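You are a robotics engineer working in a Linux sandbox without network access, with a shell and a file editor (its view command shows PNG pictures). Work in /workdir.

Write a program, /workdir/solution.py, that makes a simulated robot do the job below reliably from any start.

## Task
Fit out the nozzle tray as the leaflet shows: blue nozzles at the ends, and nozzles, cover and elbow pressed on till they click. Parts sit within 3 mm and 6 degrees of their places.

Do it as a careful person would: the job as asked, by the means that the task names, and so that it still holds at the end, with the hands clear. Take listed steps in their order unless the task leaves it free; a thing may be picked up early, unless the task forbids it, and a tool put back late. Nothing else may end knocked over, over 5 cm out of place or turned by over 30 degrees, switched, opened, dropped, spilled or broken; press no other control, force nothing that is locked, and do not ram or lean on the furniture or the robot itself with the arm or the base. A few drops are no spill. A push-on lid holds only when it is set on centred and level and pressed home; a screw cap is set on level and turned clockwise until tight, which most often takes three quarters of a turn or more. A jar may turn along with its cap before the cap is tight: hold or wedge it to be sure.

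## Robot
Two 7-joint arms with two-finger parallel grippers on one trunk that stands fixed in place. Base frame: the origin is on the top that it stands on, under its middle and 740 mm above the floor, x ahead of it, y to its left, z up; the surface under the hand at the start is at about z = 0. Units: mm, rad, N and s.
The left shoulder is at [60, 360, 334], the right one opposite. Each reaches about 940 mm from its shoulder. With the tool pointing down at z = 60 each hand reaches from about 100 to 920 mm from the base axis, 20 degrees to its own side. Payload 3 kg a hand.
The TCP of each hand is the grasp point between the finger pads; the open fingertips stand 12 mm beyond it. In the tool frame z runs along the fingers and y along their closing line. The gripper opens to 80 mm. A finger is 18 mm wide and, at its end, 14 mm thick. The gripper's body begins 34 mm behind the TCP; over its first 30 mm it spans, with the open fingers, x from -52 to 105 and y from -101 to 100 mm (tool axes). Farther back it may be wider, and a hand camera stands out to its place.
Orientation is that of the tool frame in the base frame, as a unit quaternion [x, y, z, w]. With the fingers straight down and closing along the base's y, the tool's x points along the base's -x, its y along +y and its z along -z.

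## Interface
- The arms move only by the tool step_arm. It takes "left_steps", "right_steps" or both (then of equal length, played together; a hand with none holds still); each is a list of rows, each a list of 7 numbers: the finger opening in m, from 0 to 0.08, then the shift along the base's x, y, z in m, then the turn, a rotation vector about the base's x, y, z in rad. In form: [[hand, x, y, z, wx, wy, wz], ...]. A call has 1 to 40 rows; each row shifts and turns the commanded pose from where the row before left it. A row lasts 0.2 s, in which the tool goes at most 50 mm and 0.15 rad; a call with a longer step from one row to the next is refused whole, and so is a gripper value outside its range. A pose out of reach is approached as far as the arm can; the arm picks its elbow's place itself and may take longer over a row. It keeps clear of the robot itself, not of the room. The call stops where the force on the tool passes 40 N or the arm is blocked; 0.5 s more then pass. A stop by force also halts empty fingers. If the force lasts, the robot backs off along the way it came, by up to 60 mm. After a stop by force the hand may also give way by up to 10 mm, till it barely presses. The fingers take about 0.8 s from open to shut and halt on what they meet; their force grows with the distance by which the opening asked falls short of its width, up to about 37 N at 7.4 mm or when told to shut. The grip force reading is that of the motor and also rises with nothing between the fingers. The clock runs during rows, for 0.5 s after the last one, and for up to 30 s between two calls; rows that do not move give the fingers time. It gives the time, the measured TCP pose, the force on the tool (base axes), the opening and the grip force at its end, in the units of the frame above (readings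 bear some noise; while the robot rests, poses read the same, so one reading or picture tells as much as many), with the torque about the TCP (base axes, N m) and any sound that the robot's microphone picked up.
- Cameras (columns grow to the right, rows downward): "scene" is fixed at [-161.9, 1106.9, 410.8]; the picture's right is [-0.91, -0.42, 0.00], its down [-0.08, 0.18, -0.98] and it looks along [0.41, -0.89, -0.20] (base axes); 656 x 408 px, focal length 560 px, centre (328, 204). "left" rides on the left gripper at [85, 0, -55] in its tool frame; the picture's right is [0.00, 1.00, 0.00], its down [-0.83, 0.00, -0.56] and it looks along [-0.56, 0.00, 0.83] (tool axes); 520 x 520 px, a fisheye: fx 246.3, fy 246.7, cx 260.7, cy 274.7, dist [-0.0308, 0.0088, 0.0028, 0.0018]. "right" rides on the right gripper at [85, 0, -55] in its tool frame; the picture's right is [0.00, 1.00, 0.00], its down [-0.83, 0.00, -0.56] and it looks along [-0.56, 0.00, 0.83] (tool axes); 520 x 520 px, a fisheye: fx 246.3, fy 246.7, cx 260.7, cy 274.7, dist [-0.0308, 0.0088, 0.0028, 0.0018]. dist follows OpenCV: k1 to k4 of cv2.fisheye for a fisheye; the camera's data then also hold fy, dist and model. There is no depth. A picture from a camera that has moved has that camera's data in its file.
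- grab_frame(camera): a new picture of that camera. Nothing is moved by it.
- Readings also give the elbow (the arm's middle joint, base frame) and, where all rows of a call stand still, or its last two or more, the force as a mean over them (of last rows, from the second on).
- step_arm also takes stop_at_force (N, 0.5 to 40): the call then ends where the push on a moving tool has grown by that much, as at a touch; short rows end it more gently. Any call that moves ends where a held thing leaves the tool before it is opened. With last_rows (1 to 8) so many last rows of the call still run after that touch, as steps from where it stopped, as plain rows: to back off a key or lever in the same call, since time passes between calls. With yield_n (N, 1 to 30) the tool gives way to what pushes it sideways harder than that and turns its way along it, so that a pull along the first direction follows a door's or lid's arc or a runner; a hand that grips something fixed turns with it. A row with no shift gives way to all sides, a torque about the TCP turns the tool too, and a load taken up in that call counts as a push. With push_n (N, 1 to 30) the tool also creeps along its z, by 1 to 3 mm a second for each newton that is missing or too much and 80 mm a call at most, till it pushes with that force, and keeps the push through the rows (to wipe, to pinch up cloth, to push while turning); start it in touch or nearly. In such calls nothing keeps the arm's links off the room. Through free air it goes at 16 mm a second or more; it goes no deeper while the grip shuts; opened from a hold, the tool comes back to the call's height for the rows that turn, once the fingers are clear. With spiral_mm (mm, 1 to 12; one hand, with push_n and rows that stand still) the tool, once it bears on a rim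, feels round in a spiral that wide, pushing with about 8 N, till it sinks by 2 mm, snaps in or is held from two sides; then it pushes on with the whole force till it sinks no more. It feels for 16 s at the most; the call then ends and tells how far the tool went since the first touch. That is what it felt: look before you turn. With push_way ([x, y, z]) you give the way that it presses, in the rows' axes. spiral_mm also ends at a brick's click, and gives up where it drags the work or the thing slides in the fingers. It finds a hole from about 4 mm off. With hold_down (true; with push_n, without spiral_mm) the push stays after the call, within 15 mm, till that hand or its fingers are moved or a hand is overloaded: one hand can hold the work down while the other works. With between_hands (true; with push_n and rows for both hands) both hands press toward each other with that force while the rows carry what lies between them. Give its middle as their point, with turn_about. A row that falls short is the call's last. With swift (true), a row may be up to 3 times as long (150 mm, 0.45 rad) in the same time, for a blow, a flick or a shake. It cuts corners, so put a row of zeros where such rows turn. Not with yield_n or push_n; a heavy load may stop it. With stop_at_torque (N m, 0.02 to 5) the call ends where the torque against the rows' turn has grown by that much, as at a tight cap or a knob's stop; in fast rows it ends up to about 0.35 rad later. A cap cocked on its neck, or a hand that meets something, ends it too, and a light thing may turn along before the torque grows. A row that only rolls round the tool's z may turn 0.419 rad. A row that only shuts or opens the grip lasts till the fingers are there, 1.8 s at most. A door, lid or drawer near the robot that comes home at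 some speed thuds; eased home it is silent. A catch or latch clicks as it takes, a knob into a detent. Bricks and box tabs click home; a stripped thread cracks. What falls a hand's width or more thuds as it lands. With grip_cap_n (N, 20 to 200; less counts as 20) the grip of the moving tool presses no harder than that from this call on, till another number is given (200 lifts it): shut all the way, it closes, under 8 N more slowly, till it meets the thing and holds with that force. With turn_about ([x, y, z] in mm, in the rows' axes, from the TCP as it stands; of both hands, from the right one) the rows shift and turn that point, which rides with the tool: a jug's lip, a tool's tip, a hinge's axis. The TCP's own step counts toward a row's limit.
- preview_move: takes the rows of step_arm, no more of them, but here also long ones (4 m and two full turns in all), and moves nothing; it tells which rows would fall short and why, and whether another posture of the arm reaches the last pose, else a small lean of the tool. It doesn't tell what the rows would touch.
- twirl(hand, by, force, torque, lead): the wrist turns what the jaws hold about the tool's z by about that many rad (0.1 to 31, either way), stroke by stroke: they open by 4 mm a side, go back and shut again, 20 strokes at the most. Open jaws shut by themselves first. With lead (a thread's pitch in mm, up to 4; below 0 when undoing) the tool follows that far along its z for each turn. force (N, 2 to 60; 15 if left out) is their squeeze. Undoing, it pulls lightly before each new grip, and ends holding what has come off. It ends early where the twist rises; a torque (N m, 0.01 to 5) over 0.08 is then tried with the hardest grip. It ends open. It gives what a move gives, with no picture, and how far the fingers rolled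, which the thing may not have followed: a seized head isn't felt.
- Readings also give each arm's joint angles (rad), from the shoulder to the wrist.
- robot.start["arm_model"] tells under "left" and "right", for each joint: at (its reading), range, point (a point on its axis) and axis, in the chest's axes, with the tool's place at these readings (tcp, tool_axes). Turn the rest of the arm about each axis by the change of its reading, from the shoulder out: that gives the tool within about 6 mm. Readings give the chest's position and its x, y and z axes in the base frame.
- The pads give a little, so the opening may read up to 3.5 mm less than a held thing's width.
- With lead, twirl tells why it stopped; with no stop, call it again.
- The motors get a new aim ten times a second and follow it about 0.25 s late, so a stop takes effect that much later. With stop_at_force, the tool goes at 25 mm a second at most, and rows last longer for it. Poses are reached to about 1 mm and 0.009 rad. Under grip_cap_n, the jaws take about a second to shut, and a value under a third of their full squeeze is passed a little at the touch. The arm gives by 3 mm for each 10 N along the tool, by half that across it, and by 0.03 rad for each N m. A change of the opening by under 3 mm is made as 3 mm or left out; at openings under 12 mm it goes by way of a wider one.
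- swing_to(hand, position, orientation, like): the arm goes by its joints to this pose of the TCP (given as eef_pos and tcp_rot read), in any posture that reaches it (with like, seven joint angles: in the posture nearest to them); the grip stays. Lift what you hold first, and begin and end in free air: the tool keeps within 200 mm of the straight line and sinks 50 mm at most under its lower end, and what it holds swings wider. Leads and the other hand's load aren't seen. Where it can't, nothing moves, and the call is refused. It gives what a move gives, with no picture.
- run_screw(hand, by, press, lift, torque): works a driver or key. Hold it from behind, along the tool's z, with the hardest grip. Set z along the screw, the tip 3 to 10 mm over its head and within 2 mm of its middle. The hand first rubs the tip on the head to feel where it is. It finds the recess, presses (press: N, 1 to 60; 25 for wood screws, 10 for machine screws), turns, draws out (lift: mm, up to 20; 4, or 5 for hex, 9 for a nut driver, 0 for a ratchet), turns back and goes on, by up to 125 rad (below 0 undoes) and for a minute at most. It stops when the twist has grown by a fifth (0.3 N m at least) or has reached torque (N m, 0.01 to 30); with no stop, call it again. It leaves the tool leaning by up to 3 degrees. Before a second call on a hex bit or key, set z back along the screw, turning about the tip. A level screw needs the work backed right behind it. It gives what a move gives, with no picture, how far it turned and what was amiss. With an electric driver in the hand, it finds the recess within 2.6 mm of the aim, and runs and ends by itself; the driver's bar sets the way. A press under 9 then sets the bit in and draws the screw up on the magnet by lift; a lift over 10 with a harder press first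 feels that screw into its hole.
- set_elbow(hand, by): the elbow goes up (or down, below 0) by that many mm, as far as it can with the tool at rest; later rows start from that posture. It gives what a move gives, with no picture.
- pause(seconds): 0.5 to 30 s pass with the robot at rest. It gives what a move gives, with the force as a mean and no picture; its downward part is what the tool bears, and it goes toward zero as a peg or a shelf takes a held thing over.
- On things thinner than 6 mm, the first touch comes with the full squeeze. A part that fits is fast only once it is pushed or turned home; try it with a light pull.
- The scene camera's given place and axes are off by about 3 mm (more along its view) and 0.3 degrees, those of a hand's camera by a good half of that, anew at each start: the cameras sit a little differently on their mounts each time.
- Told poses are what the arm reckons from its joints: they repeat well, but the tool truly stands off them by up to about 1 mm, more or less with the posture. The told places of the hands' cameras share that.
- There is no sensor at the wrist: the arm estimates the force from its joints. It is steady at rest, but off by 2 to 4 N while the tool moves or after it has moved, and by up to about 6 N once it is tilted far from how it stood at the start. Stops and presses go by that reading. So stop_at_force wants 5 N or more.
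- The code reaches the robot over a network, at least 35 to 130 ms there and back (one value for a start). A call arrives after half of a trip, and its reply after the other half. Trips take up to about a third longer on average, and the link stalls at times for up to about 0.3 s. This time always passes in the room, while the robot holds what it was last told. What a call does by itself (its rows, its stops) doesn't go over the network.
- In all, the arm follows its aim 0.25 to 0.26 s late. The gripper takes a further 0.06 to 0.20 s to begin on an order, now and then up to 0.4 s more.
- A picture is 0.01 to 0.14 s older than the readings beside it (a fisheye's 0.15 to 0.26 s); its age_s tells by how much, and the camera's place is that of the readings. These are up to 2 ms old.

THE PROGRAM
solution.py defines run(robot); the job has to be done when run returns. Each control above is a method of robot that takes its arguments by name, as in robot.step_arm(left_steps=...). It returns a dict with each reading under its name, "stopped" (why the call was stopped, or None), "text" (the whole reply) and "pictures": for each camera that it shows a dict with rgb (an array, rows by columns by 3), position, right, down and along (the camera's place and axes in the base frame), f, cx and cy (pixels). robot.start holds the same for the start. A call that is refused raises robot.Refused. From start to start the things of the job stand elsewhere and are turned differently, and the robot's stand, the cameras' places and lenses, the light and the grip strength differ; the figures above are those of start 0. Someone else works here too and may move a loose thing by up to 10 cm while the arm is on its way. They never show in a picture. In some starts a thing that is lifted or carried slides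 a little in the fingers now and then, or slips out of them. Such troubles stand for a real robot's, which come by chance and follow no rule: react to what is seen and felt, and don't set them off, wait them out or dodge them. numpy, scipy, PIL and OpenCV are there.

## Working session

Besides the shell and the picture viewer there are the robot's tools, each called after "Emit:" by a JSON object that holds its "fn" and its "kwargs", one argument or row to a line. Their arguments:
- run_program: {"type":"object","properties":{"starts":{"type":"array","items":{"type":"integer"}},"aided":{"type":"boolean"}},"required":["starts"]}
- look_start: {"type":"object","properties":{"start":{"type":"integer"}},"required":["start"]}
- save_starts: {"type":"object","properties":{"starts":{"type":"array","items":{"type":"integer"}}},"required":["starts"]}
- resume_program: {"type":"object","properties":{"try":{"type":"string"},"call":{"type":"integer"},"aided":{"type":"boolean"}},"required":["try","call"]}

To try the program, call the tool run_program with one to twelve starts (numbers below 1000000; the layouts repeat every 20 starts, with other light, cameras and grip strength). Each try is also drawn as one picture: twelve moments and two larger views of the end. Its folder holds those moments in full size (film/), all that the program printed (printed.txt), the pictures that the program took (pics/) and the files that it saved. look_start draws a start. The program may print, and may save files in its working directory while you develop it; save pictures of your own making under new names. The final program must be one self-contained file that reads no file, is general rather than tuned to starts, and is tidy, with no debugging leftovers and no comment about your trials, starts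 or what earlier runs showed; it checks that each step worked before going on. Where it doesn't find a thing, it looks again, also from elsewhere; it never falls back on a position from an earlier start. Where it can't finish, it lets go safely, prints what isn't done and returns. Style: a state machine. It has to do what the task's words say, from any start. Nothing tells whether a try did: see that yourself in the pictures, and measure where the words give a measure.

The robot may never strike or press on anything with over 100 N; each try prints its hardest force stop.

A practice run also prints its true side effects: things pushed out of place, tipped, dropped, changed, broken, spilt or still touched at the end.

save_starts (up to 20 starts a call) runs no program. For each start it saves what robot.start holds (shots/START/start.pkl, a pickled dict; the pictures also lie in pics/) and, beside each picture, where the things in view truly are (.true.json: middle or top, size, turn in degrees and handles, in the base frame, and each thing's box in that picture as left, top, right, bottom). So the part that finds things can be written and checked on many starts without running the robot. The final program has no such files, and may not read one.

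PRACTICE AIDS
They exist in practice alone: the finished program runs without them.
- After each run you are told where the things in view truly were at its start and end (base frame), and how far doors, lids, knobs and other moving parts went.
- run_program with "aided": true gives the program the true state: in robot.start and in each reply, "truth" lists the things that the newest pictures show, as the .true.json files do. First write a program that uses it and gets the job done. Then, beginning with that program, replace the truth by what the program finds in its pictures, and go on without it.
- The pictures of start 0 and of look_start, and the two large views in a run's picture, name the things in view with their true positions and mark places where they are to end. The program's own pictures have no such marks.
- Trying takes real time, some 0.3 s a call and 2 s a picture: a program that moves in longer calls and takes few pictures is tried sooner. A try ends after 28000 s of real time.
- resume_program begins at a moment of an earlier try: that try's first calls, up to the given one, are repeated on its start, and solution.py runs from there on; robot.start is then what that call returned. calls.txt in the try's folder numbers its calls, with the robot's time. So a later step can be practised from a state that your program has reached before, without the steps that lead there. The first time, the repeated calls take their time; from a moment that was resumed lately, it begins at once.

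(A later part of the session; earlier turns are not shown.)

Emit:
{"fn": "run_program", "kwargs": {
  "starts": [40,41,42,43,44,45,46,47,48,49],
  "aided": true
}}

```text
start 40: the program ran to its end; ended at 35 s after 11 calls; force stops 0; side effects: none; picture: runs/035_start40/film.png
truly, at the start (base frame, mm): tray liner middle [440.0, 80.0, 30.0], turned -90.0 degrees; splash cone middle [332.0, -154.0, 23.0], turned 41.0 degrees; white drip nozzle middle [351.0, 245.0, 20.0], turned 82.0 degrees; white drip nozzle middle [312.0, 99.0, 20.0], turned -26.0 degrees; blue drip nozzle middle [371.0, 178.0, 20.0], turned 35.0 degrees; white drip nozzle middle [340.0, 68.0, 28.0], turned -90.0 degrees; white drip nozzle middle [360.0, -76.0, 20.0], turned 59.0 degrees; blue drip nozzle middle [385.0, -7.0, 20.0], turned 105.0 degrees; tray cover middle [440.0, -300.0, 25.0], turned -90.0 degrees; feed elbow middle [332.0, -386.0, 20.0], turned -18.0 degrees; tray leaflet middle [624.0, -109.0, 133.0], turned -91.0 degrees; tray kit board middle [335.0, -110.0, 16.0], turned -90.0 degrees; nozzle tray middle [250.0, -110.0, 35.0], turned -90.0 degrees
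truly, at the end (base frame, mm): tray liner middle [440.0, 80.0, 30.0], turned -90.0 degrees; splash cone middle [332.0, -154.0, 23.0], turned 41.0 degrees; white drip nozzle middle [351.0, 245.0, 20.0], turned 82.0 degrees; white drip nozzle middle [312.0, 99.0, 20.0], turned -26.0 degrees; blue drip nozzle middle [371.0, 178.0, 20.0], turned 35.0 degrees; white drip nozzle middle [340.0, 68.0, 28.0], turned -90.0 degrees; white drip nozzle middle [360.0, -76.0, 20.0], turned 59.0 degrees; blue drip nozzle middle [385.0, -7.0, 20.0], turned 105.0 degrees; tray cover middle [440.0, -300.0, 25.0], turned -90.0 degrees; feed elbow middle [332.0, -386.0, 20.0], turned -18.0 degrees; tray kit board middle [335.0, -110.0, 16.0], turned -90.0 degrees; nozzle tray middle [250.0, -110.0, 35.0], turned -90.0 degrees

start 41: the program ran to its end; ended at 35 s after 11 calls; force stops 0; side effects: none; picture: runs/035_start41/film.png
truly, at the start (base frame, mm): tray liner middle [440.0, 80.0, 30.0], turned -90.0 degrees; splash cone middle [509.0, -21.0, 14.0], turned 89.0 degrees; white drip nozzle middle [355.0, 237.0, 20.0], turned -169.0 degrees; white drip nozzle middle [311.0, 107.0, 20.0], turned 161.0 degrees; blue drip nozzle middle [378.0, 186.0, 20.0], turned 62.0 degrees; white drip nozzle middle [340.0, 68.0, 28.0], turned -90.0 degrees; white drip nozzle middle [388.0, -19.0, 20.0], turned 44.0 degrees; blue drip nozzle middle [366.0, 34.0, 20.0], turned -17.0 degrees; tray cover middle [440.0, -300.0, 25.0], turned -90.0 degrees; feed elbow middle [371.0, -398.0, 20.0], turned 97.0 degrees; tray leaflet middle [620.0, -110.0, 133.0], turned -90.0 degrees
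truly, at the end (base frame, mm): tray liner middle [440.0, 80.0, 30.0], turned -90.0 degrees; splash cone middle [509.0, -21.0, 14.0], turned 89.0 degrees; white drip nozzle middle [355.0, 237.0, 20.0], turned -169.0 degrees; white drip nozzle middle [311.0, 107.0, 20.0], turned 161.0 degrees; blue drip nozzle middle [378.0, 186.0, 20.0], turned 62.0 degrees; white drip nozzle middle [340.0, 68.0, 28.0], turned -90.0 degrees; white drip nozzle middle [388.0, -19.0, 20.0], turned 44.0 degrees; blue drip nozzle middle [366.0, 34.0, 20.0], turned -17.0 degrees; tray cover middle [440.0, -300.0, 25.0], turned -90.0 degrees; feed elbow middle [371.0, -398.0, 20.0], turned 97.0 degrees; tray kit board middle [335.0, -110.0, 16.0], turned -90.0 degrees; nozzle tray middle [250.0, -110.0, 35.0], turned -90.0 degrees

start 42: the program ran to its end; ended at 33 s after 11 calls; force stops 0; side effects: none; picture: runs/035_start42/film.png
truly, at the start (base frame, mm): tray liner middle [440.0, 80.0, 30.0], turned -90.0 degrees; splash cone middle [328.0, -245.0, 23.0], turned 41.0 degrees; white drip nozzle middle [310.0, 205.0, 20.0], turned -131.0 degrees; white drip nozzle middle [340.0, 112.0, 28.0], turned -90.0 degrees; blue drip nozzle middle [340.0, 156.0, 28.0], turned -90.0 degrees; white drip nozzle middle [379.0, 16.0, 20.0], turned -117.0 degrees; white drip nozzle middle [338.0, -94.0, 20.0], turned -26.0 degrees; blue drip nozzle middle [375.0, -34.0, 20.0], turned 82.0 degrees; tray cover middle [440.0, -300.0, 25.0], turned -90.0 degrees; feed elbow middle [335.0, -350.0, 31.0], turned -90.0 degrees; tray leaflet middle [618.0, -85.0, 133.0], turned -91.0 degrees; tray kit board middle [335.0, -110.0, 16.0], turned -90.0 degrees
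truly, at the end (base frame, mm): tray liner middle [440.0, 80.0, 30.0], turned -90.0 degrees; splash cone middle [328.0, -245.0, 23.0], turned 41.0 degrees; white drip nozzle middle [310.0, 205.0, 20.0], turned -131.0 degrees; white drip nozzle middle [340.0, 112.0, 28.0], turned -90.0 degrees; blue drip nozzle middle [340.0, 156.0, 28.0], turned -90.0 degrees; white drip nozzle middle [379.0, 16.0, 20.0], turned -117.0 degrees; white drip nozzle middle [338.0, -94.0, 20.0], turned -26.0 degrees; blue drip nozzle middle [375.0, -34.0, 20.0], turned 82.0 degrees; tray cover middle [440.0, -300.0, 25.0], turned -90.0 degrees; feed elbow middle [335.0, -350.0, 31.0], turned -90.0 degrees; tray kit board middle [335.0, -110.0, 16.0], turned -90.0 degrees; nozzle tray middle [250.0, -110.0, 35.0], turned -90.0 degrees

start 43: the program ran to its end; ended at 33 s after 11 calls; force stops 0; side effects: none; picture: runs/035_start43/film.png
truly, at the start (base frame, mm): tray liner middle [440.0, 80.0, 30.0], turned -90.0 degrees; splash cone middle [330.0, -259.0, 23.0], turned -105.0 degrees; white drip nozzle middle [367.0, 232.0, 20.0], turned -21.0 degrees; white drip nozzle middle [340.0, 112.0, 28.0], turned -90.0 degrees; blue drip nozzle middle [340.0, 156.0, 28.0], turned -90.0 degrees; white drip nozzle middle [367.0, 69.0, 20.0], turned 160.0 degrees; white drip nozzle middle [340.0, -20.0, 28.0], turned -90.0 degrees; blue drip nozzle middle [340.0, 24.0, 28.0], turned -90.0 degrees; tray cover middle [468.0, -248.0, 25.0], turned -87.0 degrees; feed elbow middle [390.0, -420.0, 20.0], turned -85.0 degrees; tray leaflet middle [623.0, -105.0, 133.0], turned -89.0 degrees; tray kit board middle [335.0, -110.0, 16.0], turned -90.0 degrees
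truly, at the end (base frame, mm): tray liner middle [440.0, 80.0, 30.0], turned -90.0 degrees; splash cone middle [330.0, -259.0, 23.0], turned -105.0 degrees; white drip nozzle middle [367.0, 232.0, 20.0], turned -21.0 degrees; white drip nozzle middle [340.0, 112.0, 28.0], turned -90.0 degrees; blue drip nozzle middle [340.0, 156.0, 28.0], turned -90.0 degrees; white drip nozzle middle [367.0, 69.0, 20.0], turned 160.0 degrees; white drip nozzle middle [340.0, -20.0, 28.0], turned -90.0 degrees; blue drip nozzle middle [340.0, 24.0, 28.0], turned -90.0 degrees; tray cover middle [468.0, -248.0, 25.0], turned -87.0 degrees; feed elbow middle [390.0, -420.0, 20.0], turned -85.0 degrees; tray kit board middle [335.0, -110.0, 16.0], turned -90.0 degrees; nozzle tray middle [250.0, -110.0, 35.0], turned -90.0 degrees

start 44: the program ran to its end; ended at 32 s after 11 calls; force stops 0; side effects: none; picture: runs/035_start44/film.png
truly, at the start (base frame, mm): tray liner middle [440.0, 80.0, 30.0], turned -90.0 degrees; splash cone middle [344.0, -275.0, 23.0], turned -73.0 degrees; white drip nozzle middle [318.0, 254.0, 20.0], turned 25.0 degrees; white drip nozzle middle [370.0, 122.0, 20.0], turned 78.0 degrees; blue drip nozzle middle [340.0, 156.0, 28.0], turned -90.0 degrees; white drip nozzle middle [385.0, 90.0, 20.0], turned -6.0 degrees; white drip nozzle middle [331.0, -63.0, 20.0], turned 86.0 degrees; blue drip nozzle middle [340.0, 24.0, 28.0], turned -90.0 degrees; tray cover middle [442.0, -246.0, 25.0], turned -94.0 degrees; feed elbow middle [373.0, -333.0, 20.0], turned -71.0 degrees; tray leaflet middle [612.0, -103.0, 133.0], turned -90.0 degrees; tray kit board middle [335.0, -110.0, 16.0], turned -90.0 degrees; nozzle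 tray middle [250.0, -110.0, 35.0], turned -90.0 degrees
truly, at the end (base frame, mm): tray liner middle [440.0, 80.0, 30.0], turned -90.0 degrees; splash cone middle [344.0, -275.0, 23.0], turned -73.0 degrees; white drip nozzle middle [318.0, 254.0, 20.0], turned 25.0 degrees; white drip nozzle middle [370.0, 122.0, 20.0], turned 78.0 degrees; blue drip nozzle middle [340.0, 156.0, 28.0], turned -90.0 degrees; white drip nozzle middle [385.0, 90.0, 20.0], turned -6.0 degrees; white drip nozzle middle [331.0, -63.0, 20.0], turned 86.0 degrees; blue drip nozzle middle [340.0, 24.0, 28.0], turned -90.0 degrees; tray cover middle [442.0, -246.0, 25.0], turned -94.0 degrees; feed elbow middle [373.0, -333.0, 20.0], turned -71.0 degrees; tray kit board middle [335.0, -110.0, 16.0], turned -90.0 degrees; nozzle tray middle [250.0, -110.0, 35.0], turned -90.0 degrees

start 45: the program ran to its end; ended at 36 s after 11 calls; force stops 0; side effects: none; picture: runs/035_start45/film.png
truly, at the start (base frame, mm): tray liner middle [440.0, 80.0, 30.0], turned -90.0 degrees; splash cone middle [375.0, -191.0, 23.0], turned 151.0 degrees; white drip nozzle middle [340.0, 200.0, 28.0], turned -90.0 degrees; white drip nozzle middle [340.0, 112.0, 28.0], turned -90.0 degrees; blue drip nozzle middle [311.0, 153.0, 20.0], turned -114.0 degrees; white drip nozzle middle [377.0, 56.0, 20.0], turned 145.0 degrees; white drip nozzle middle [366.0, -45.0, 20.0], turned -143.0 degrees; blue drip nozzle middle [381.0, -5.0, 20.0], turned -73.0 degrees; tray cover middle [440.0, -300.0, 25.0], turned -90.0 degrees; feed elbow middle [362.0, -434.0, 20.0], turned -114.0 degrees; tray leaflet middle [622.0, -52.0, 133.0], turned -93.0 degrees
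truly, at the end (base frame, mm): tray liner middle [440.0, 80.0, 30.0], turned -90.0 degrees; splash cone middle [375.0, -191.0, 23.0], turned 151.0 degrees; white drip nozzle middle [340.0, 200.0, 28.0], turned -90.0 degrees; white drip nozzle middle [340.0, 112.0, 28.0], turned -90.0 degrees; blue drip nozzle middle [311.0, 153.0, 20.0], turned -114.0 degrees; white drip nozzle middle [377.0, 56.0, 20.0], turned 145.0 degrees; white drip nozzle middle [366.0, -45.0, 20.0], turned -143.0 degrees; blue drip nozzle middle [381.0, -5.0, 20.0], turned -73.0 degrees; tray cover middle [440.0, -300.0, 25.0], turned -90.0 degrees; feed elbow middle [362.0, -434.0, 20.0], turned -114.0 degrees; tray leaflet middle [622.0, -52.0, 133.0], turned -93.0 degrees; tray kit board middle [335.0, -110.0, 16.0], turned -90.0 degrees; nozzle tray middle [250.0, -110.0, 35.0], turned -90.0 degrees

start 46: the program ran to its end; ended at 32 s after 11 calls; force stops 0; side effects: none; picture: runs/035_start46/film.png
truly, at the start (base frame, mm): tray liner middle [440.0, 180.0, 30.0], turned -90.0 degrees; splash cone middle [347.0, -31.0, 23.0], turned 52.0 degrees; white drip nozzle middle [375.0, 290.0, 20.0], turned 22.0 degrees; white drip nozzle middle [318.0, 212.0, 20.0], turned 91.0 degrees; blue drip nozzle middle [340.0, 256.0, 28.0], turned -90.0 degrees; white drip nozzle middle [391.0, 171.0, 20.0], turned 29.0 degrees; white drip nozzle middle [376.0, 99.0, 20.0], turned -149.0 degrees; blue drip nozzle middle [340.0, 124.0, 28.0], turned -90.0 degrees; tray cover middle [440.0, -200.0, 25.0], turned -90.0 degrees; feed elbow middle [348.0, -272.0, 20.0], turned 68.0 degrees; tray leaflet middle [616.0, 11.0, 133.0], turned -92.0 degrees; tray kit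 board middle [335.0, -10.0, 16.0], turned -90.0 degrees; nozzle tray middle [250.0, -10.0, 35.0], turned -90.0 degrees
truly, at the end (base frame, mm): tray liner middle [440.0, 180.0, 30.0], turned -90.0 degrees; splash cone middle [347.0, -31.0, 23.0], turned 52.0 degrees; white drip nozzle middle [375.0, 290.0, 20.0], turned 22.0 degrees; white drip nozzle middle [318.0, 212.0, 20.0], turned 91.0 degrees; blue drip nozzle middle [340.0, 256.0, 28.0], turned -90.0 degrees; white drip nozzle middle [391.0, 171.0, 20.0], turned 29.0 degrees; white drip nozzle middle [376.0, 99.0, 20.0], turned -149.0 degrees; blue drip nozzle middle [340.0, 124.0, 28.0], turned -90.0 degrees; tray cover middle [440.0, -200.0, 25.0], turned -90.0 degrees; feed elbow middle [348.0, -272.0, 20.0], turned 68.0 degrees; tray kit board middle [335.0, -10.0, 16.0], turned -90.0 degrees; nozzle tray middle [250.0, -10.0, 35.0], turned -90.0 degrees; tray leaflet middle [616.0, 11.0, 133.0], turned -92.0 degrees

start 47: the program ran to its end; ended at 33 s after 11 calls; force stops 0; side effects: none; picture: runs/035_start47/film.png
truly, at the start (base frame, mm): tray liner middle [440.0, 80.0, 30.0], turned -90.0 degrees; splash cone middle [381.0, -78.0, 23.0], turned 85.0 degrees; white drip nozzle middle [270.0, 377.0, 8.0], turned -42.0 degrees; white drip nozzle middle [310.0, 133.0, 20.0], turned 96.0 degrees; blue drip nozzle middle [385.0, 168.0, 20.0], turned 31.0 degrees; white drip nozzle middle [386.0, 40.0, 20.0], turned 169.0 degrees; white drip nozzle middle [364.0, -22.0, 20.0], turned 7.0 degrees; blue drip nozzle middle [364.0, 10.0, 20.0], turned 147.0 degrees; tray cover middle [464.0, -300.0, 25.0], turned -94.0 degrees; feed elbow middle [326.0, -376.0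, 20.0], turned 81.0 degrees; tray leaflet middle [626.0, -123.0, 133.0], turned -89.0 degrees; tray kit board middle [335.0, -110.0, 16.0], turned -90.0 degrees
truly, at the end (base frame, mm): tray liner middle [440.0, 80.0, 30.0], turned -90.0 degrees; splash cone middle [381.0, -78.0, 23.0], turned 85.0 degrees; white drip nozzle middle [270.0, 377.0, 8.0], turned -42.0 degrees; white drip nozzle middle [310.0, 133.0, 20.0], turned 96.0 degrees; blue drip nozzle middle [385.0, 168.0, 20.0], turned 31.0 degrees; white drip nozzle middle [386.0, 40.0, 20.0], turned 169.0 degrees; white drip nozzle middle [364.0, -22.0, 20.0], turned 7.0 degrees; blue drip nozzle middle [364.0, 10.0, 20.0], turned 147.0 degrees; tray cover middle [464.0, -300.0, 25.0], turned -94.0 degrees; feed elbow middle [326.0, -376.0, 20.0], turned 81.0 degrees; tray kit board middle [335.0, -110.0, 16.0], turned -90.0 degrees; nozzle tray middle [250.0, -110.0, 35.0], turned -90.0 degrees

start 48: the program ran to its end; ended at 35 s after 11 calls; force stops 0; side effects: none; picture: runs/035_start48/film.png
truly, at the start (base frame, mm): tray liner middle [440.0, 80.0, 30.0], turned -90.0 degrees; splash cone middle [383.0, -116.0, 23.0], turned 125.0 degrees; white drip nozzle middle [386.0, 304.0, 8.0], turned -48.0 degrees; white drip nozzle middle [381.0, 115.0, 20.0], turned 117.0 degrees; blue drip nozzle middle [340.0, 156.0, 28.0], turned -90.0 degrees; white drip nozzle middle [340.0, 68.0, 28.0], turned -90.0 degrees; white drip nozzle middle [340.0, -20.0, 28.0], turned -90.0 degrees; blue drip nozzle middle [380.0, 45.0, 20.0], turned -135.0 degrees; tray cover middle [440.0, -300.0, 25.0], turned -90.0 degrees; feed elbow middle [368.0, -325.0, 20.0], turned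 -82.0 degrees; tray leaflet middle [625.0, -105.0, 133.0], turned -89.0 degrees
truly, at the end (base frame, mm): tray liner middle [440.0, 80.0, 30.0], turned -90.0 degrees; splash cone middle [383.0, -116.0, 23.0], turned 125.0 degrees; white drip nozzle middle [386.0, 304.0, 8.0], turned -48.0 degrees; white drip nozzle middle [381.0, 115.0, 20.0], turned 117.0 degrees; blue drip nozzle middle [340.0, 156.0, 28.0], turned -90.0 degrees; white drip nozzle middle [340.0, 68.0, 28.0], turned -90.0 degrees; white drip nozzle middle [340.0, -20.0, 28.0], turned -90.0 degrees; blue drip nozzle middle [380.0, 45.0, 20.0], turned -135.0 degrees; tray cover middle [440.0, -300.0, 25.0], turned -90.0 degrees; feed elbow middle [368.0, -325.0, 20.0], turned -82.0 degrees; tray kit board middle [335.0, -110.0, 16.0], turned -90.0 degrees; nozzle tray middle [250.0, -110.0, 35.0], turned -90.0 degrees

start 49: the program ran to its end; ended at 33 s after 11 calls; force stops 0; side effects: none; picture: runs/035_start49/film.png
truly, at the start (base frame, mm): tray liner middle [440.0, 180.0, 30.0], turned -90.0 degrees; splash cone middle [381.0, -1.0, 23.0], turned 32.0 degrees; white drip nozzle middle [363.0, 277.0, 20.0], turned 152.0 degrees; white drip nozzle middle [340.0, 212.0, 28.0], turned -90.0 degrees; blue drip nozzle middle [370.0, 243.0, 20.0], turned -44.0 degrees; white drip nozzle middle [340.0, 168.0, 28.0], turned -90.0 degrees; white drip nozzle middle [373.0, 92.0, 20.0], turned -81.0 degrees; blue drip nozzle middle [340.0, 124.0, 28.0], turned -90.0 degrees; tray cover middle [440.0, -200.0, 25.0], turned -90.0 degrees; feed elbow middle [365.0, -262.0, 20.0], turned -124.0 degrees; tray leaflet middle [621.0, -19.0, 133.0], turned -92.0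 degrees; tray kit board middle [335.0, -10.0, 16.0], turned -90.0 degrees; nozzle tray middle [250.0, -10.0, 35.0], turned -90.0 degrees
truly, at the end (base frame, mm): tray liner middle [440.0, 180.0, 30.0], turned -90.0 degrees; splash cone middle [381.0, -1.0, 23.0], turned 32.0 degrees; white drip nozzle middle [363.0, 277.0, 20.0], turned 152.0 degrees; white drip nozzle middle [340.0, 212.0, 28.0], turned -90.0 degrees; blue drip nozzle middle [370.0, 243.0, 20.0], turned -44.0 degrees; white drip nozzle middle [340.0, 168.0, 28.0], turned -90.0 degrees; white drip nozzle middle [373.0, 92.0, 20.0], turned -81.0 degrees; blue drip nozzle middle [340.0, 124.0, 28.0], turned -90.0 degrees; tray cover middle [440.0, -200.0, 25.0], turned -90.0 degrees; feed elbow middle [365.0, -262.0, 20.0], turned -124.0 degrees; tray kit board middle [335.0, -10.0, 16.0], turned -90.0 degrees; nozzle tray middle [250.0, -10.0, 35.0], turned -90.0 degrees; tray leaflet middle [621.0, -19.0, 133.0], turned -92.0 degrees
```

```bash
cd /workdir; ls; ls src dev; wc -l src/*; ls runs | tail -20
```

```text
__pycache__
dev
lay.py
pics
runs
shots
solution.py
src
start0
v
dev:
base.py
build.sh
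cls.py
col.py
collect.py
dims.py
dims2.py
e0.py
e1.py
kin.py
lib.py
only_ce.py
only_survey.py
resume.sh
sheet.py
show.py
sub.py
t1.py
t10.py
t11.py
t12.py
t13.py
t2.py
t3.py
t4.py
t5.py
t6.py
t7.py
t8.py
t9.py
tcal.py
tcal2.py
telbow.py
tfind.py
tik.py
tik2.py
tkit.py
top.py
tplan.py
tplate.py
tr.sh
trace.py
views.py
vis.py
wrist.py
z1.py
zoom.py

src:
10_geometry.py
20_models.py
25_kit.py
30_camera.py
40_fit.py
45_find.py
47_scene.py
50_arm.py
55_plan.py
60_job.py
  241 src/10_geometry.py
   43 src/20_models.py
   90 src/25_kit.py
   51 src/30_camera.py
  132 src/40_fit.py
  190 src/45_find.py
  109 src/47_scene.py
  218 src/50_arm.py
  159 src/55_plan.py
  424 src/60_job.py
 1657 total
031_start23
032_start20
032_start22
032_start23
032_start33
033_start20
033_start21
033_start28
033_start33
034_start21
035_start40
035_start41
035_start42
035_start43
035_start44
035_start45
035_start46
035_start47
035_start48
035_start49
```

```bash
cd /workdir; cat src/10_* src/20_* src/25_*
```

```text
from collections import namedtuple
from functools import lru_cache
from itertools import product

import cv2
import numpy as np
from scipy.spatial.transform import Rotation

# ---------------------------------------------------------------- frames (mm, rad; poses are 4 x 4 matrices)

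EX, EY, EZ = np.eye(3)


def unit(v):
    v = np.asarray(v, float)
    return v / (np.linalg.norm(v, axis=-1, keepdims=True) + 1e-12)


def pose(p=(0, 0, 0), R=None):
    T = np.eye(4)
    T[:3, 3] = p
    if R is not None:
        T[:3, :3] = R
    return T


def shift(x=0.0, y=0.0, z=0.0):
    return pose((x, y, z))


def turn(axis, degrees):
    return pose(R=Rotation.from_rotvec(np.radians(degrees) * unit(axis)).as_matrix())


def twist(x):
    """The pose for a shift x[:3] and a rotation vector x[3:]."""
    return pose(x[:3], cv2.Rodrigues(np.array(x[3:], float))[0])


def inverse(T):
    return pose(-T[:3, :3].T @ T[:3, 3], T[:3, :3].T)


def apply(T, P):
    return np.asarray(P, float) @ T[:3, :3].T + T[:3, 3]


def rotation_between(A, B):
    """The rotation vector, in the outer axes, that takes pose A to pose B."""
    return Rotation.from_matrix(B[:3, :3] @ A[:3, :3].T).as_rotvec()


def angle(a, b):
    return np.degrees(np.arccos(np.clip(unit(a) @ unit(b), -1, 1)))


def heading(v):
    return np.degrees(np.arctan2(v[1], v[0]))


def blend(A, B, s):
    R = Rotation.from_rotvec(s * rotation_between(A, B)).as_matrix() @ A[:3, :3]
    return pose(A[:3, 3] + s * (B[:3, 3] - A[:3, 3]), R)


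def raised(T, by):
    return shift(z=by) @ T


def at_height(T, z):
    return raised(T, z - T[2, 3])


def level(T):
    return pose(T[:3, 3]) @ turn(EZ, heading(T[:3, 0]))


def wrap(degrees):
    return (degrees + 180) % 360 - 180


def across(axis):
    """Two unit vectors square to the axis and to each other."""
    u = unit(np.cross(axis, EX if abs(axis[0]) < 0.8 else EY))
    return u, np.cross(axis, u)


# ---------------------------------------------------------------- solids

class Line:
    """A straight edge."""

    def __init__(self, a, b):
        self.a, self.b = np.array(a, float), np.array(b, float)

    def edges(self, eye, step):
        n = max(2, int(np.linalg.norm(self.b - self.a) / step))
        s = (np.arange(n)[:, None] + 0.5) / n
        return self.a + s * (self.b - self.a), np.tile(unit(self.b - self.a), (n, 1))


class Ring:
    """A round edge, such as the rim of a hole."""

    def __init__(self, centre, radius, axis=EZ):
        self.centre, self.radius, self.axis = np.array(centre, float), radius, unit(axis)

    def edges(self, eye, step):
        n = max(16, int(2 * np.pi * self.radius / step))
        a = np.arange(n)[:, None] * 2 * np.pi / n
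        u, v = across(self.axis)
        return self.centre + self.radius * (np.cos(a) * u + np.sin(a) * v), np.cos(a) * v - np.sin(a) * u


class Rod:
    """A cylinder, or a cone's frustum, between two points; its rims may be rounded."""

    def __init__(self, a, b, ra, rb=None, fillet=0.0):
        self.a, self.b, self.fillet = np.array(a, float), np.array(b, float), fillet
        self.ra, self.rb = ra, ra if rb is None else rb
        self.length, self.axis = np.linalg.norm(self.b - self.a), unit(self.b - self.a)

    def distance(self, P):
        d = P - self.a
        h = d @ self.axis
        r = np.sqrt(np.maximum((d * d).sum(-1) - h * h, 0))
        dr = r - (self.ra + (self.rb - self.ra) * np.clip(h / self.length, 0, 1)) + self.fillet
        dh = np.maximum(-h, h - self.length) + self.fillet
        return np.hypot(np.maximum(dr, 0), np.maximum(dh, 0)) + np.minimum(np.maximum(dr, dh), 0) - self.fillet

    def rim(self, centre, radius, outward, eye, step):
        """A rounded rim shows as its contour where it turns away from the eye, and by its shading elsewhere."""
        P, tangent = Ring(centre, radius, self.axis).edges(eye, step)
        radial = unit(P - centre)
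        side, end = (radial * (eye - P)).sum(1, keepdims=True), (eye - P) @ outward[:, None]
        normal = unit(np.where(side * end < 0, abs(end) * radial + abs(side) * outward, radial + outward))
        return P + self.fillet * (normal - radial - outward), tangent

    def edges(self, eye, step):
        found = [self.rim(self.a, self.ra, -self.axis, eye, step), self.rim(self.b, self.rb, self.axis, eye, step)]
        d = eye - self.a
        h = d @ self.axis
        out = d - h * self.axis
        c = (self.ra + (self.rb - self.ra) * h / self.length) / (np.linalg.norm(out) + 1e-9)
        if abs(c) < 0.95:
            for side in (1, -1):
                n = c * unit(out) + side * np.sqrt(1 - c * c) * np.cross(self.axis, unit(out))
                inset = self.fillet * self.axis
                found.append(Line(self.a + self.ra * n + inset, self.b + self.rb * n - inset).edges(eye, step))
        return np.vstack([p for p, _ in found]), np.vstack([t for _, t in found])

    def corners(self):
        return gather_edges([Ring(self.a, self.ra, self.axis), Ring(self.b, self.rb, self.axis)], None, 100)[0]

    def surface(self, step):
        levels = np.linspace(0, 1, int(np.ceil(self.length / step)) + 1)
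        rings = [Ring(self.a + s * (self.b - self.a), self.ra + s * (self.rb - self.ra), self.axis) for s in levels]
        return np.vstack([gather_edges(rings, None, step)[0], self.a, self.b])


class Nut(Rod):
    """A level six-sided prism with a flat on top; its radius is that of the flats."""

    def spokes(self, first):
        return np.array([turn(self.axis, first + 60 * i)[:3, 2] for i in range(6)])

    def distance(self, P):
        h = (P - self.a) @ self.axis
        return np.maximum(((P - self.a) @ self.spokes(0).T).max(-1) - self.ra, np.maximum(-h, h - self.length))

    def edges(self, eye, step):
        rim = self.spokes(30) * self.ra / np.cos(np.pi / 6)
        lines = [Line(end + rim[i - 1], end + rim[i]) for end in (self.a, self.b) for i in range(6)]
        return gather_edges(lines + [Line(self.a + r, self.b + r) for r in rim], eye, step)


class Box:
    """A block, square to the axes, between two corners."""

    def __init__(self, a, b):
        self.lo, self.hi = np.minimum(a, b).astype(float), np.maximum(a, b).astype(float)

    def distance(self, P):
        q = np.maximum(self.lo - P, P - self.hi)
        return np.linalg.norm(np.maximum(q, 0), axis=-1) + np.minimum(q.max(-1), 0)

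    def edges(self, eye, step):
        """The contour of a flat block: on each side its lower edge if that side faces the eye, else its upper one."""
        lines = rectangle(*(self.hi - self.lo)[:2], self.hi[2], (self.lo + self.hi)[:2] / 2)
        for line in lines:
            if np.cross(line.b - line.a, EZ) @ (eye - line.a) > 0:
                line.a[2] = line.b[2] = self.lo[2]
        return gather_edges(lines, eye, step)

    def corners(self):
        return self.surface(1e6)

    def surface(self, step):
        ticks = [np.linspace(lo, hi, int(np.ceil((hi - lo) / step)) + 1) for lo, hi in zip(self.lo, self.hi)]
        P = np.stack(np.meshgrid(*ticks), -1).reshape(-1, 3)
        return P[self.distance(P) > -1e-6]


def gather_edges(items, eye, step):
    parts = [item.edges(eye, step) for item in items]
    return np.vstack([p for p, _ in parts]), np.vstack([t for _, t in parts])


def rectangle(length, width, z, middle=(0, 0)):
    corners = [(middle[0] + sx * length / 2, middle[1] + sy * width / 2, z)
               for sx, sy in ((1, 1), (-1, 1), (-1, -1), (1, -1))]
    return [Line(corners[i - 1], corners[i]) for i in range(4)]


class Shape:
    """A thing's solids and the further edges (marks) by which it is seen, in its own frame."""

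    def __init__(self, solids, marks=(), step=1.5):
        self.solids, self.step = solids, step
        self.drawn = [s for s in solids if isinstance(s, Rod)] + list(marks)
        self.corners = [s.corners() for s in solids]

    def distance(self, P):
        return np.min([s.distance(P) for s in self.solids], axis=0)

    def surface(self, step):
        return np.vstack([s.surface(step) for s in self.solids])

    def hides(self, P, eye, margin):
        """Which points cannot be seen from the eye because of this shape."""
        if not self.solids:
            return np.zeros(len(P), bool)
        way = np.r_[0.6, 1.2, np.arange(2.0, 20), np.arange(20.0, 90, 2)]
        rays = P[:, None] + way[:, None] * unit(eye - P)[:, None]
        return self.distance(rays).min(1) < margin

    def outline(self, eye):
        """Points and tangents of the edges that show from the eye."""
        P, tangent = gather_edges(self.drawn, eye, self.step)
        seen = ~self.hides(P, eye, -0.12)
        return P[seen], tangent[seen]

# ---------------------------------------------------------------- the gripper, in its tool frame

TIP = 12.0


def fingers(gap):
    solids = []
    for side in (1, -1):
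        for half_width, inner, outer, z0, z1 in ((9, 0, 14.5, -5.5, TIP), (9.5, 8, 18, -10, -5.5),
                                                 (10, 11, 21.5, -15, -10), (10.5, 13, 26.5, -34, -15)):
            solids.append(Box((-half_width, side * (gap / 2 + inner), z0), (half_width, side * (gap / 2 + outer), z1)))
    return solids


HAND_BODY = [Box((-21, -101, -50), (21, 101, -34)), Box((-27, -102, -65), (27, 102, -50)),
             Box((-32, -102, -102), (32, 102, -65)), Box((-52, -23, -82), (-20, 23, -39)),
             Rod((0, 0, -100), (0, 0, -215), 47), Box((-36, 0, -150), (36, 90, -108))]
HAND_CAMERA = [Box((70, -18, -82), (107, 18, -42)), Box((30, -8, -95), (80, 8, -60))]


def hand_shape(gap):
    return Shape(fingers(gap) + HAND_BODY + HAND_CAMERA)


@lru_cache(None)
def hand_points(gap):
    return np.vstack([Shape(fingers(gap)).surface(3.5), Shape(HAND_BODY + HAND_CAMERA).surface(14)])


def pointing_down(p, yaw):
    """The tool upright at p; at yaw 0 its camera is on the robot's side."""
    return pose(p) @ turn(EZ, yaw) @ turn(EY, 180)


def pad_marks(gap):
    """The edges of the two black finger pads, as the hand's own camera sees them."""
    marks = []
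    for side in (1, -1):
        for a, b in (((8.75, 9.35, -2.5), (8.75, 9.16, 9)), ((5, 8.3, -5.5), (-6, 8.3, -5.5)),
                     ((8.75, 3.5, 12.44), (8.75, 7.5, 12.44)), ((-8.75, 3, -5.5), (-8.75, 7, -5.5))):
            marks.append(Line(*[(x, side * (gap / 2 + y), z) for x, y, z in (a, b)]))
    return Shape([], marks, step=0.7)

# ---------------------------------------------------------------- the kit
# The kit's frame lies on the table under the tray's middle; x runs along the tray to the robot's right.

HOLES = (-124, -80, -36, 36, 80, 124)
BOARD_TOP, TRAY_FLOOR, LINER_TOP, RIM, COVER_TOP, BOSS_TOP = 12, 30, 34, 58, 62, 77

TRAY = Shape([Box((-150, -31, BOARD_TOP), (150, 31, TRAY_FLOOR))]
             + [Box((-150, s * 28, TRAY_FLOOR), (150, s * 31, RIM)) for s in (1, -1)]
             + [Box((s * 147, -31, TRAY_FLOOR), (s * 150, 31, RIM)) for s in (1, -1)],
             rectangle(300, 62, RIM) + rectangle(294, 56, RIM), step=4)
TRAY_HOLES = [Ring((x, 0, TRAY_FLOOR), 4.1) for x in HOLES]
BOARD = Box((-380, -75, -5), (380, 245, BOARD_TOP))
LABEL = Box((-61, -71, BOARD_TOP - 1), (61, -57, BOARD_TOP))
RACK, STAND = Box((-335, 77, 0), (-65, 103, 25)), Box((215, 70, 0), (245, 100, 25))
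RAILS = [Box((x - 4, 155, 0), (x + 4, 225, 20)) for x in (-290, -90)]
CLAMPS = ([Box((x - 15, s * 31, 0), (x + 15, s * 44, 32)) for x in (-125, 0, 125) for s in (1, -1)]
          + [Box((s * 150, -20, 0), (s * 163, 20, 32)) for s in (1, -1)])
SOCKETS = [(-310 + 44 * i, 90) for i in range(6)] + [(230, 85)] + [(x, 0) for x in HOLES]
FIXTURES = Shape(TRAY.solids + [RACK, STAND] + RAILS + CLAMPS)
KIT = Shape(FIXTURES.solids + [BOARD],
            rectangle(300, 62, RIM) + [Ring((x, y, 25), 4.5) for x, y in SOCKETS[:6]]
            + rectangle(760, 320, BOARD_TOP, (0, 85)), step=6)

LEAFLET_WIDTH, LEAFLET_HEIGHT, LEAFLET_LEAN = 420, 297, 27
LEAFLET = Shape([Box((-LEAFLET_WIDTH / 2, 0, 0), (LEAFLET_WIDTH / 2, 120, LEAFLET_HEIGHT))])

# Each part has its origin on its axis, in the face by which it bears on its seat or, for the plates, in the top face.
NOZZLE = Shape([Rod((0, 0, 0), (0, 0, 18), 8, fillet=0.6), Rod((0, 0, -12), (0, 0, 4), 4, fillet=1.7)],
               [Ring((0, 0, 18), 2.75)], step=1)
CONE = Shape([Rod((0, 0, 0), (0, 0, 16), 14), Rod((0, 0, 16), (0, 0, 22), 14, 0.5)], [Ring((0, 0, 0), 7.3)])
ELBOW = Shape([Rod((0, 0, 0), (0, 0, 21.8), 8.9), Rod((0, 0, 21.8), (0, 0, 24), 8.9, 7.2),
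               Rod((0, 0, -12), (0, 0, 4), 5.85, fillet=1.8), Rod((0, 0, 15.5), (21, 0, 15.5), 5.5),
               Nut((20.2, 0, 15.5), (28.8, 0, 15.5), 6.4)], step=1)
LINER_PLATE, COVER_PLATE = Box((-146, -27, -4), (146, 27, 0)), Box((-150, -31, -4), (150, 31, 0))
LINER = Shape([LINER_PLATE, Rod((0, 0, 0), (0, 0, 16), 6.8)], [LINER_PLATE] + [Ring((x, 0, 0), 5) for x in HOLES], 3)
COVER = Shape([COVER_PLATE, Box((-146, -27.5, -10), (146, 27.5, -4)), Rod((0, 0, 0), (0, 0, 15), 12)],
              [COVER_PLATE, Ring((0, 0, 15), 6.3)], 3)


class Kind:
    """A sort of thing.

    paint: the materials it looks like.
    rests: the ways it can rest on level ground, each a pose with the turns about the vertical worth trying.
    turns: the turns about its own axis that leave it the same.
    top, sides: where on its axis it is gripped from its top and from its side, each with its width there.
    """

    def __init__(self, name, shape, paint, width, rests, turns, top=None, sides=()):
        self.name, self.shape, self.paint, self.width, self.rests = name, shape, paint, width, rests
        self.turns, self.top, self.sides = turns, top, sides
        self.plate = width > 50
        self.least_area = 5000 if self.plate else 0.3 * width ** 2
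        self.points = shape.surface(5 if self.plate else 2.5)

    def top_grips(self, lean=0):
        """The tool's poses, in the thing's frame, in which it is held for fitting."""
        return [pointing_down((0, 0, self.top[0]), yaw + 90 * self.plate) @ turn(EY, lean) for yaw in (0, 180)]


def lying(height, middle, roll=0):
    return shift(z=height) @ turn(EY, 90) @ turn(EZ, 90 + roll) @ shift(*np.negative(middle))


ROUND, HALF_ROUND = range(0, 360, 15), range(0, 180, 3)
WHITE_NOZZLE, BLUE_NOZZLE = (
    Kind(name, NOZZLE, paint, 16, [(lying(8, (0, 0, 6)), ROUND), (shift(), [0])], ROUND, (20, 16), [(-12, 8), (-3, 16)])
    for name, paint in (("white nozzle", {"white": 1, "cover": 0.7}), ("blue nozzle", {"blue": 1})))
SPLASH_CONE = Kind("cone", CONE, {"red": 1}, 28, [(shift(), [0]), (lying(14, (0, 0, 9)), ROUND)], ROUND,
                   (20.5, 28), [(0, 28), (4, 28), (8, 28), (12, 28)])
FEED_ELBOW = Kind("elbow", ELBOW, {"brass": 1}, 18,
                  [(lying(9, (5, 0, 11), 5), ROUND), (lying(9, (5, 0, 11), 175), ROUND), (shift(), ROUND)], [0],
                  (22, 18), [(-11.5, 12), (-2, 18)])
TRAY_LINER = Kind("liner", LINER, {"liner": 1}, 54, [(shift(z=12), HALF_ROUND), (shift(z=4), HALF_ROUND)], [0, 180],
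                  (16, 13.6))
TRAY_COVER = Kind("cover", COVER, {"cover": 1, "white": 0.5}, 62, [(shift(z=10), HALF_ROUND)], [0, 180], (16, 24))
EMPTY_TRAY = Kind("tray", Shape(TRAY.solids, TRAY.drawn + TRAY_HOLES, 4), {}, 62, [], [0, 180])
PARTS = (TRAY_LINER, TRAY_COVER, SPLASH_CONE, FEED_ELBOW, BLUE_NOZZLE, WHITE_NOZZLE)
LEVELS = {EMPTY_TRAY: 0, TRAY_LINER: LINER_TOP, TRAY_COVER: COVER_TOP}

# The leaflet's steps: the part, what it goes on, its seat there, how deep it goes in, how near its seat it has
# surely passed the last rim, and whether it clicks.
Step = namedtuple("Step", "kind base seat depth caught clicks")
STEPS = ([Step(TRAY_LINER, EMPTY_TRAY, shift(z=LINER_TOP), RIM - TRAY_FLOOR, 4, False)]
         + [Step(WHITE_NOZZLE, TRAY_LINER, shift(x), 12, 6.3, True) for x in HOLES[1:-1]]
         + [Step(BLUE_NOZZLE, TRAY_LINER, shift(x), 12, 6.3, True) for x in (HOLES[0], HOLES[-1])]
         + [Step(SPLASH_CONE, TRAY_LINER, shift(), 16, 6, False),
            Step(TRAY_COVER, EMPTY_TRAY, shift(z=COVER_TOP), 6, 3.5, True),
            Step(FEED_ELBOW, TRAY_COVER, shift(z=BOSS_TOP - COVER_TOP), 12, 5, True)])
```

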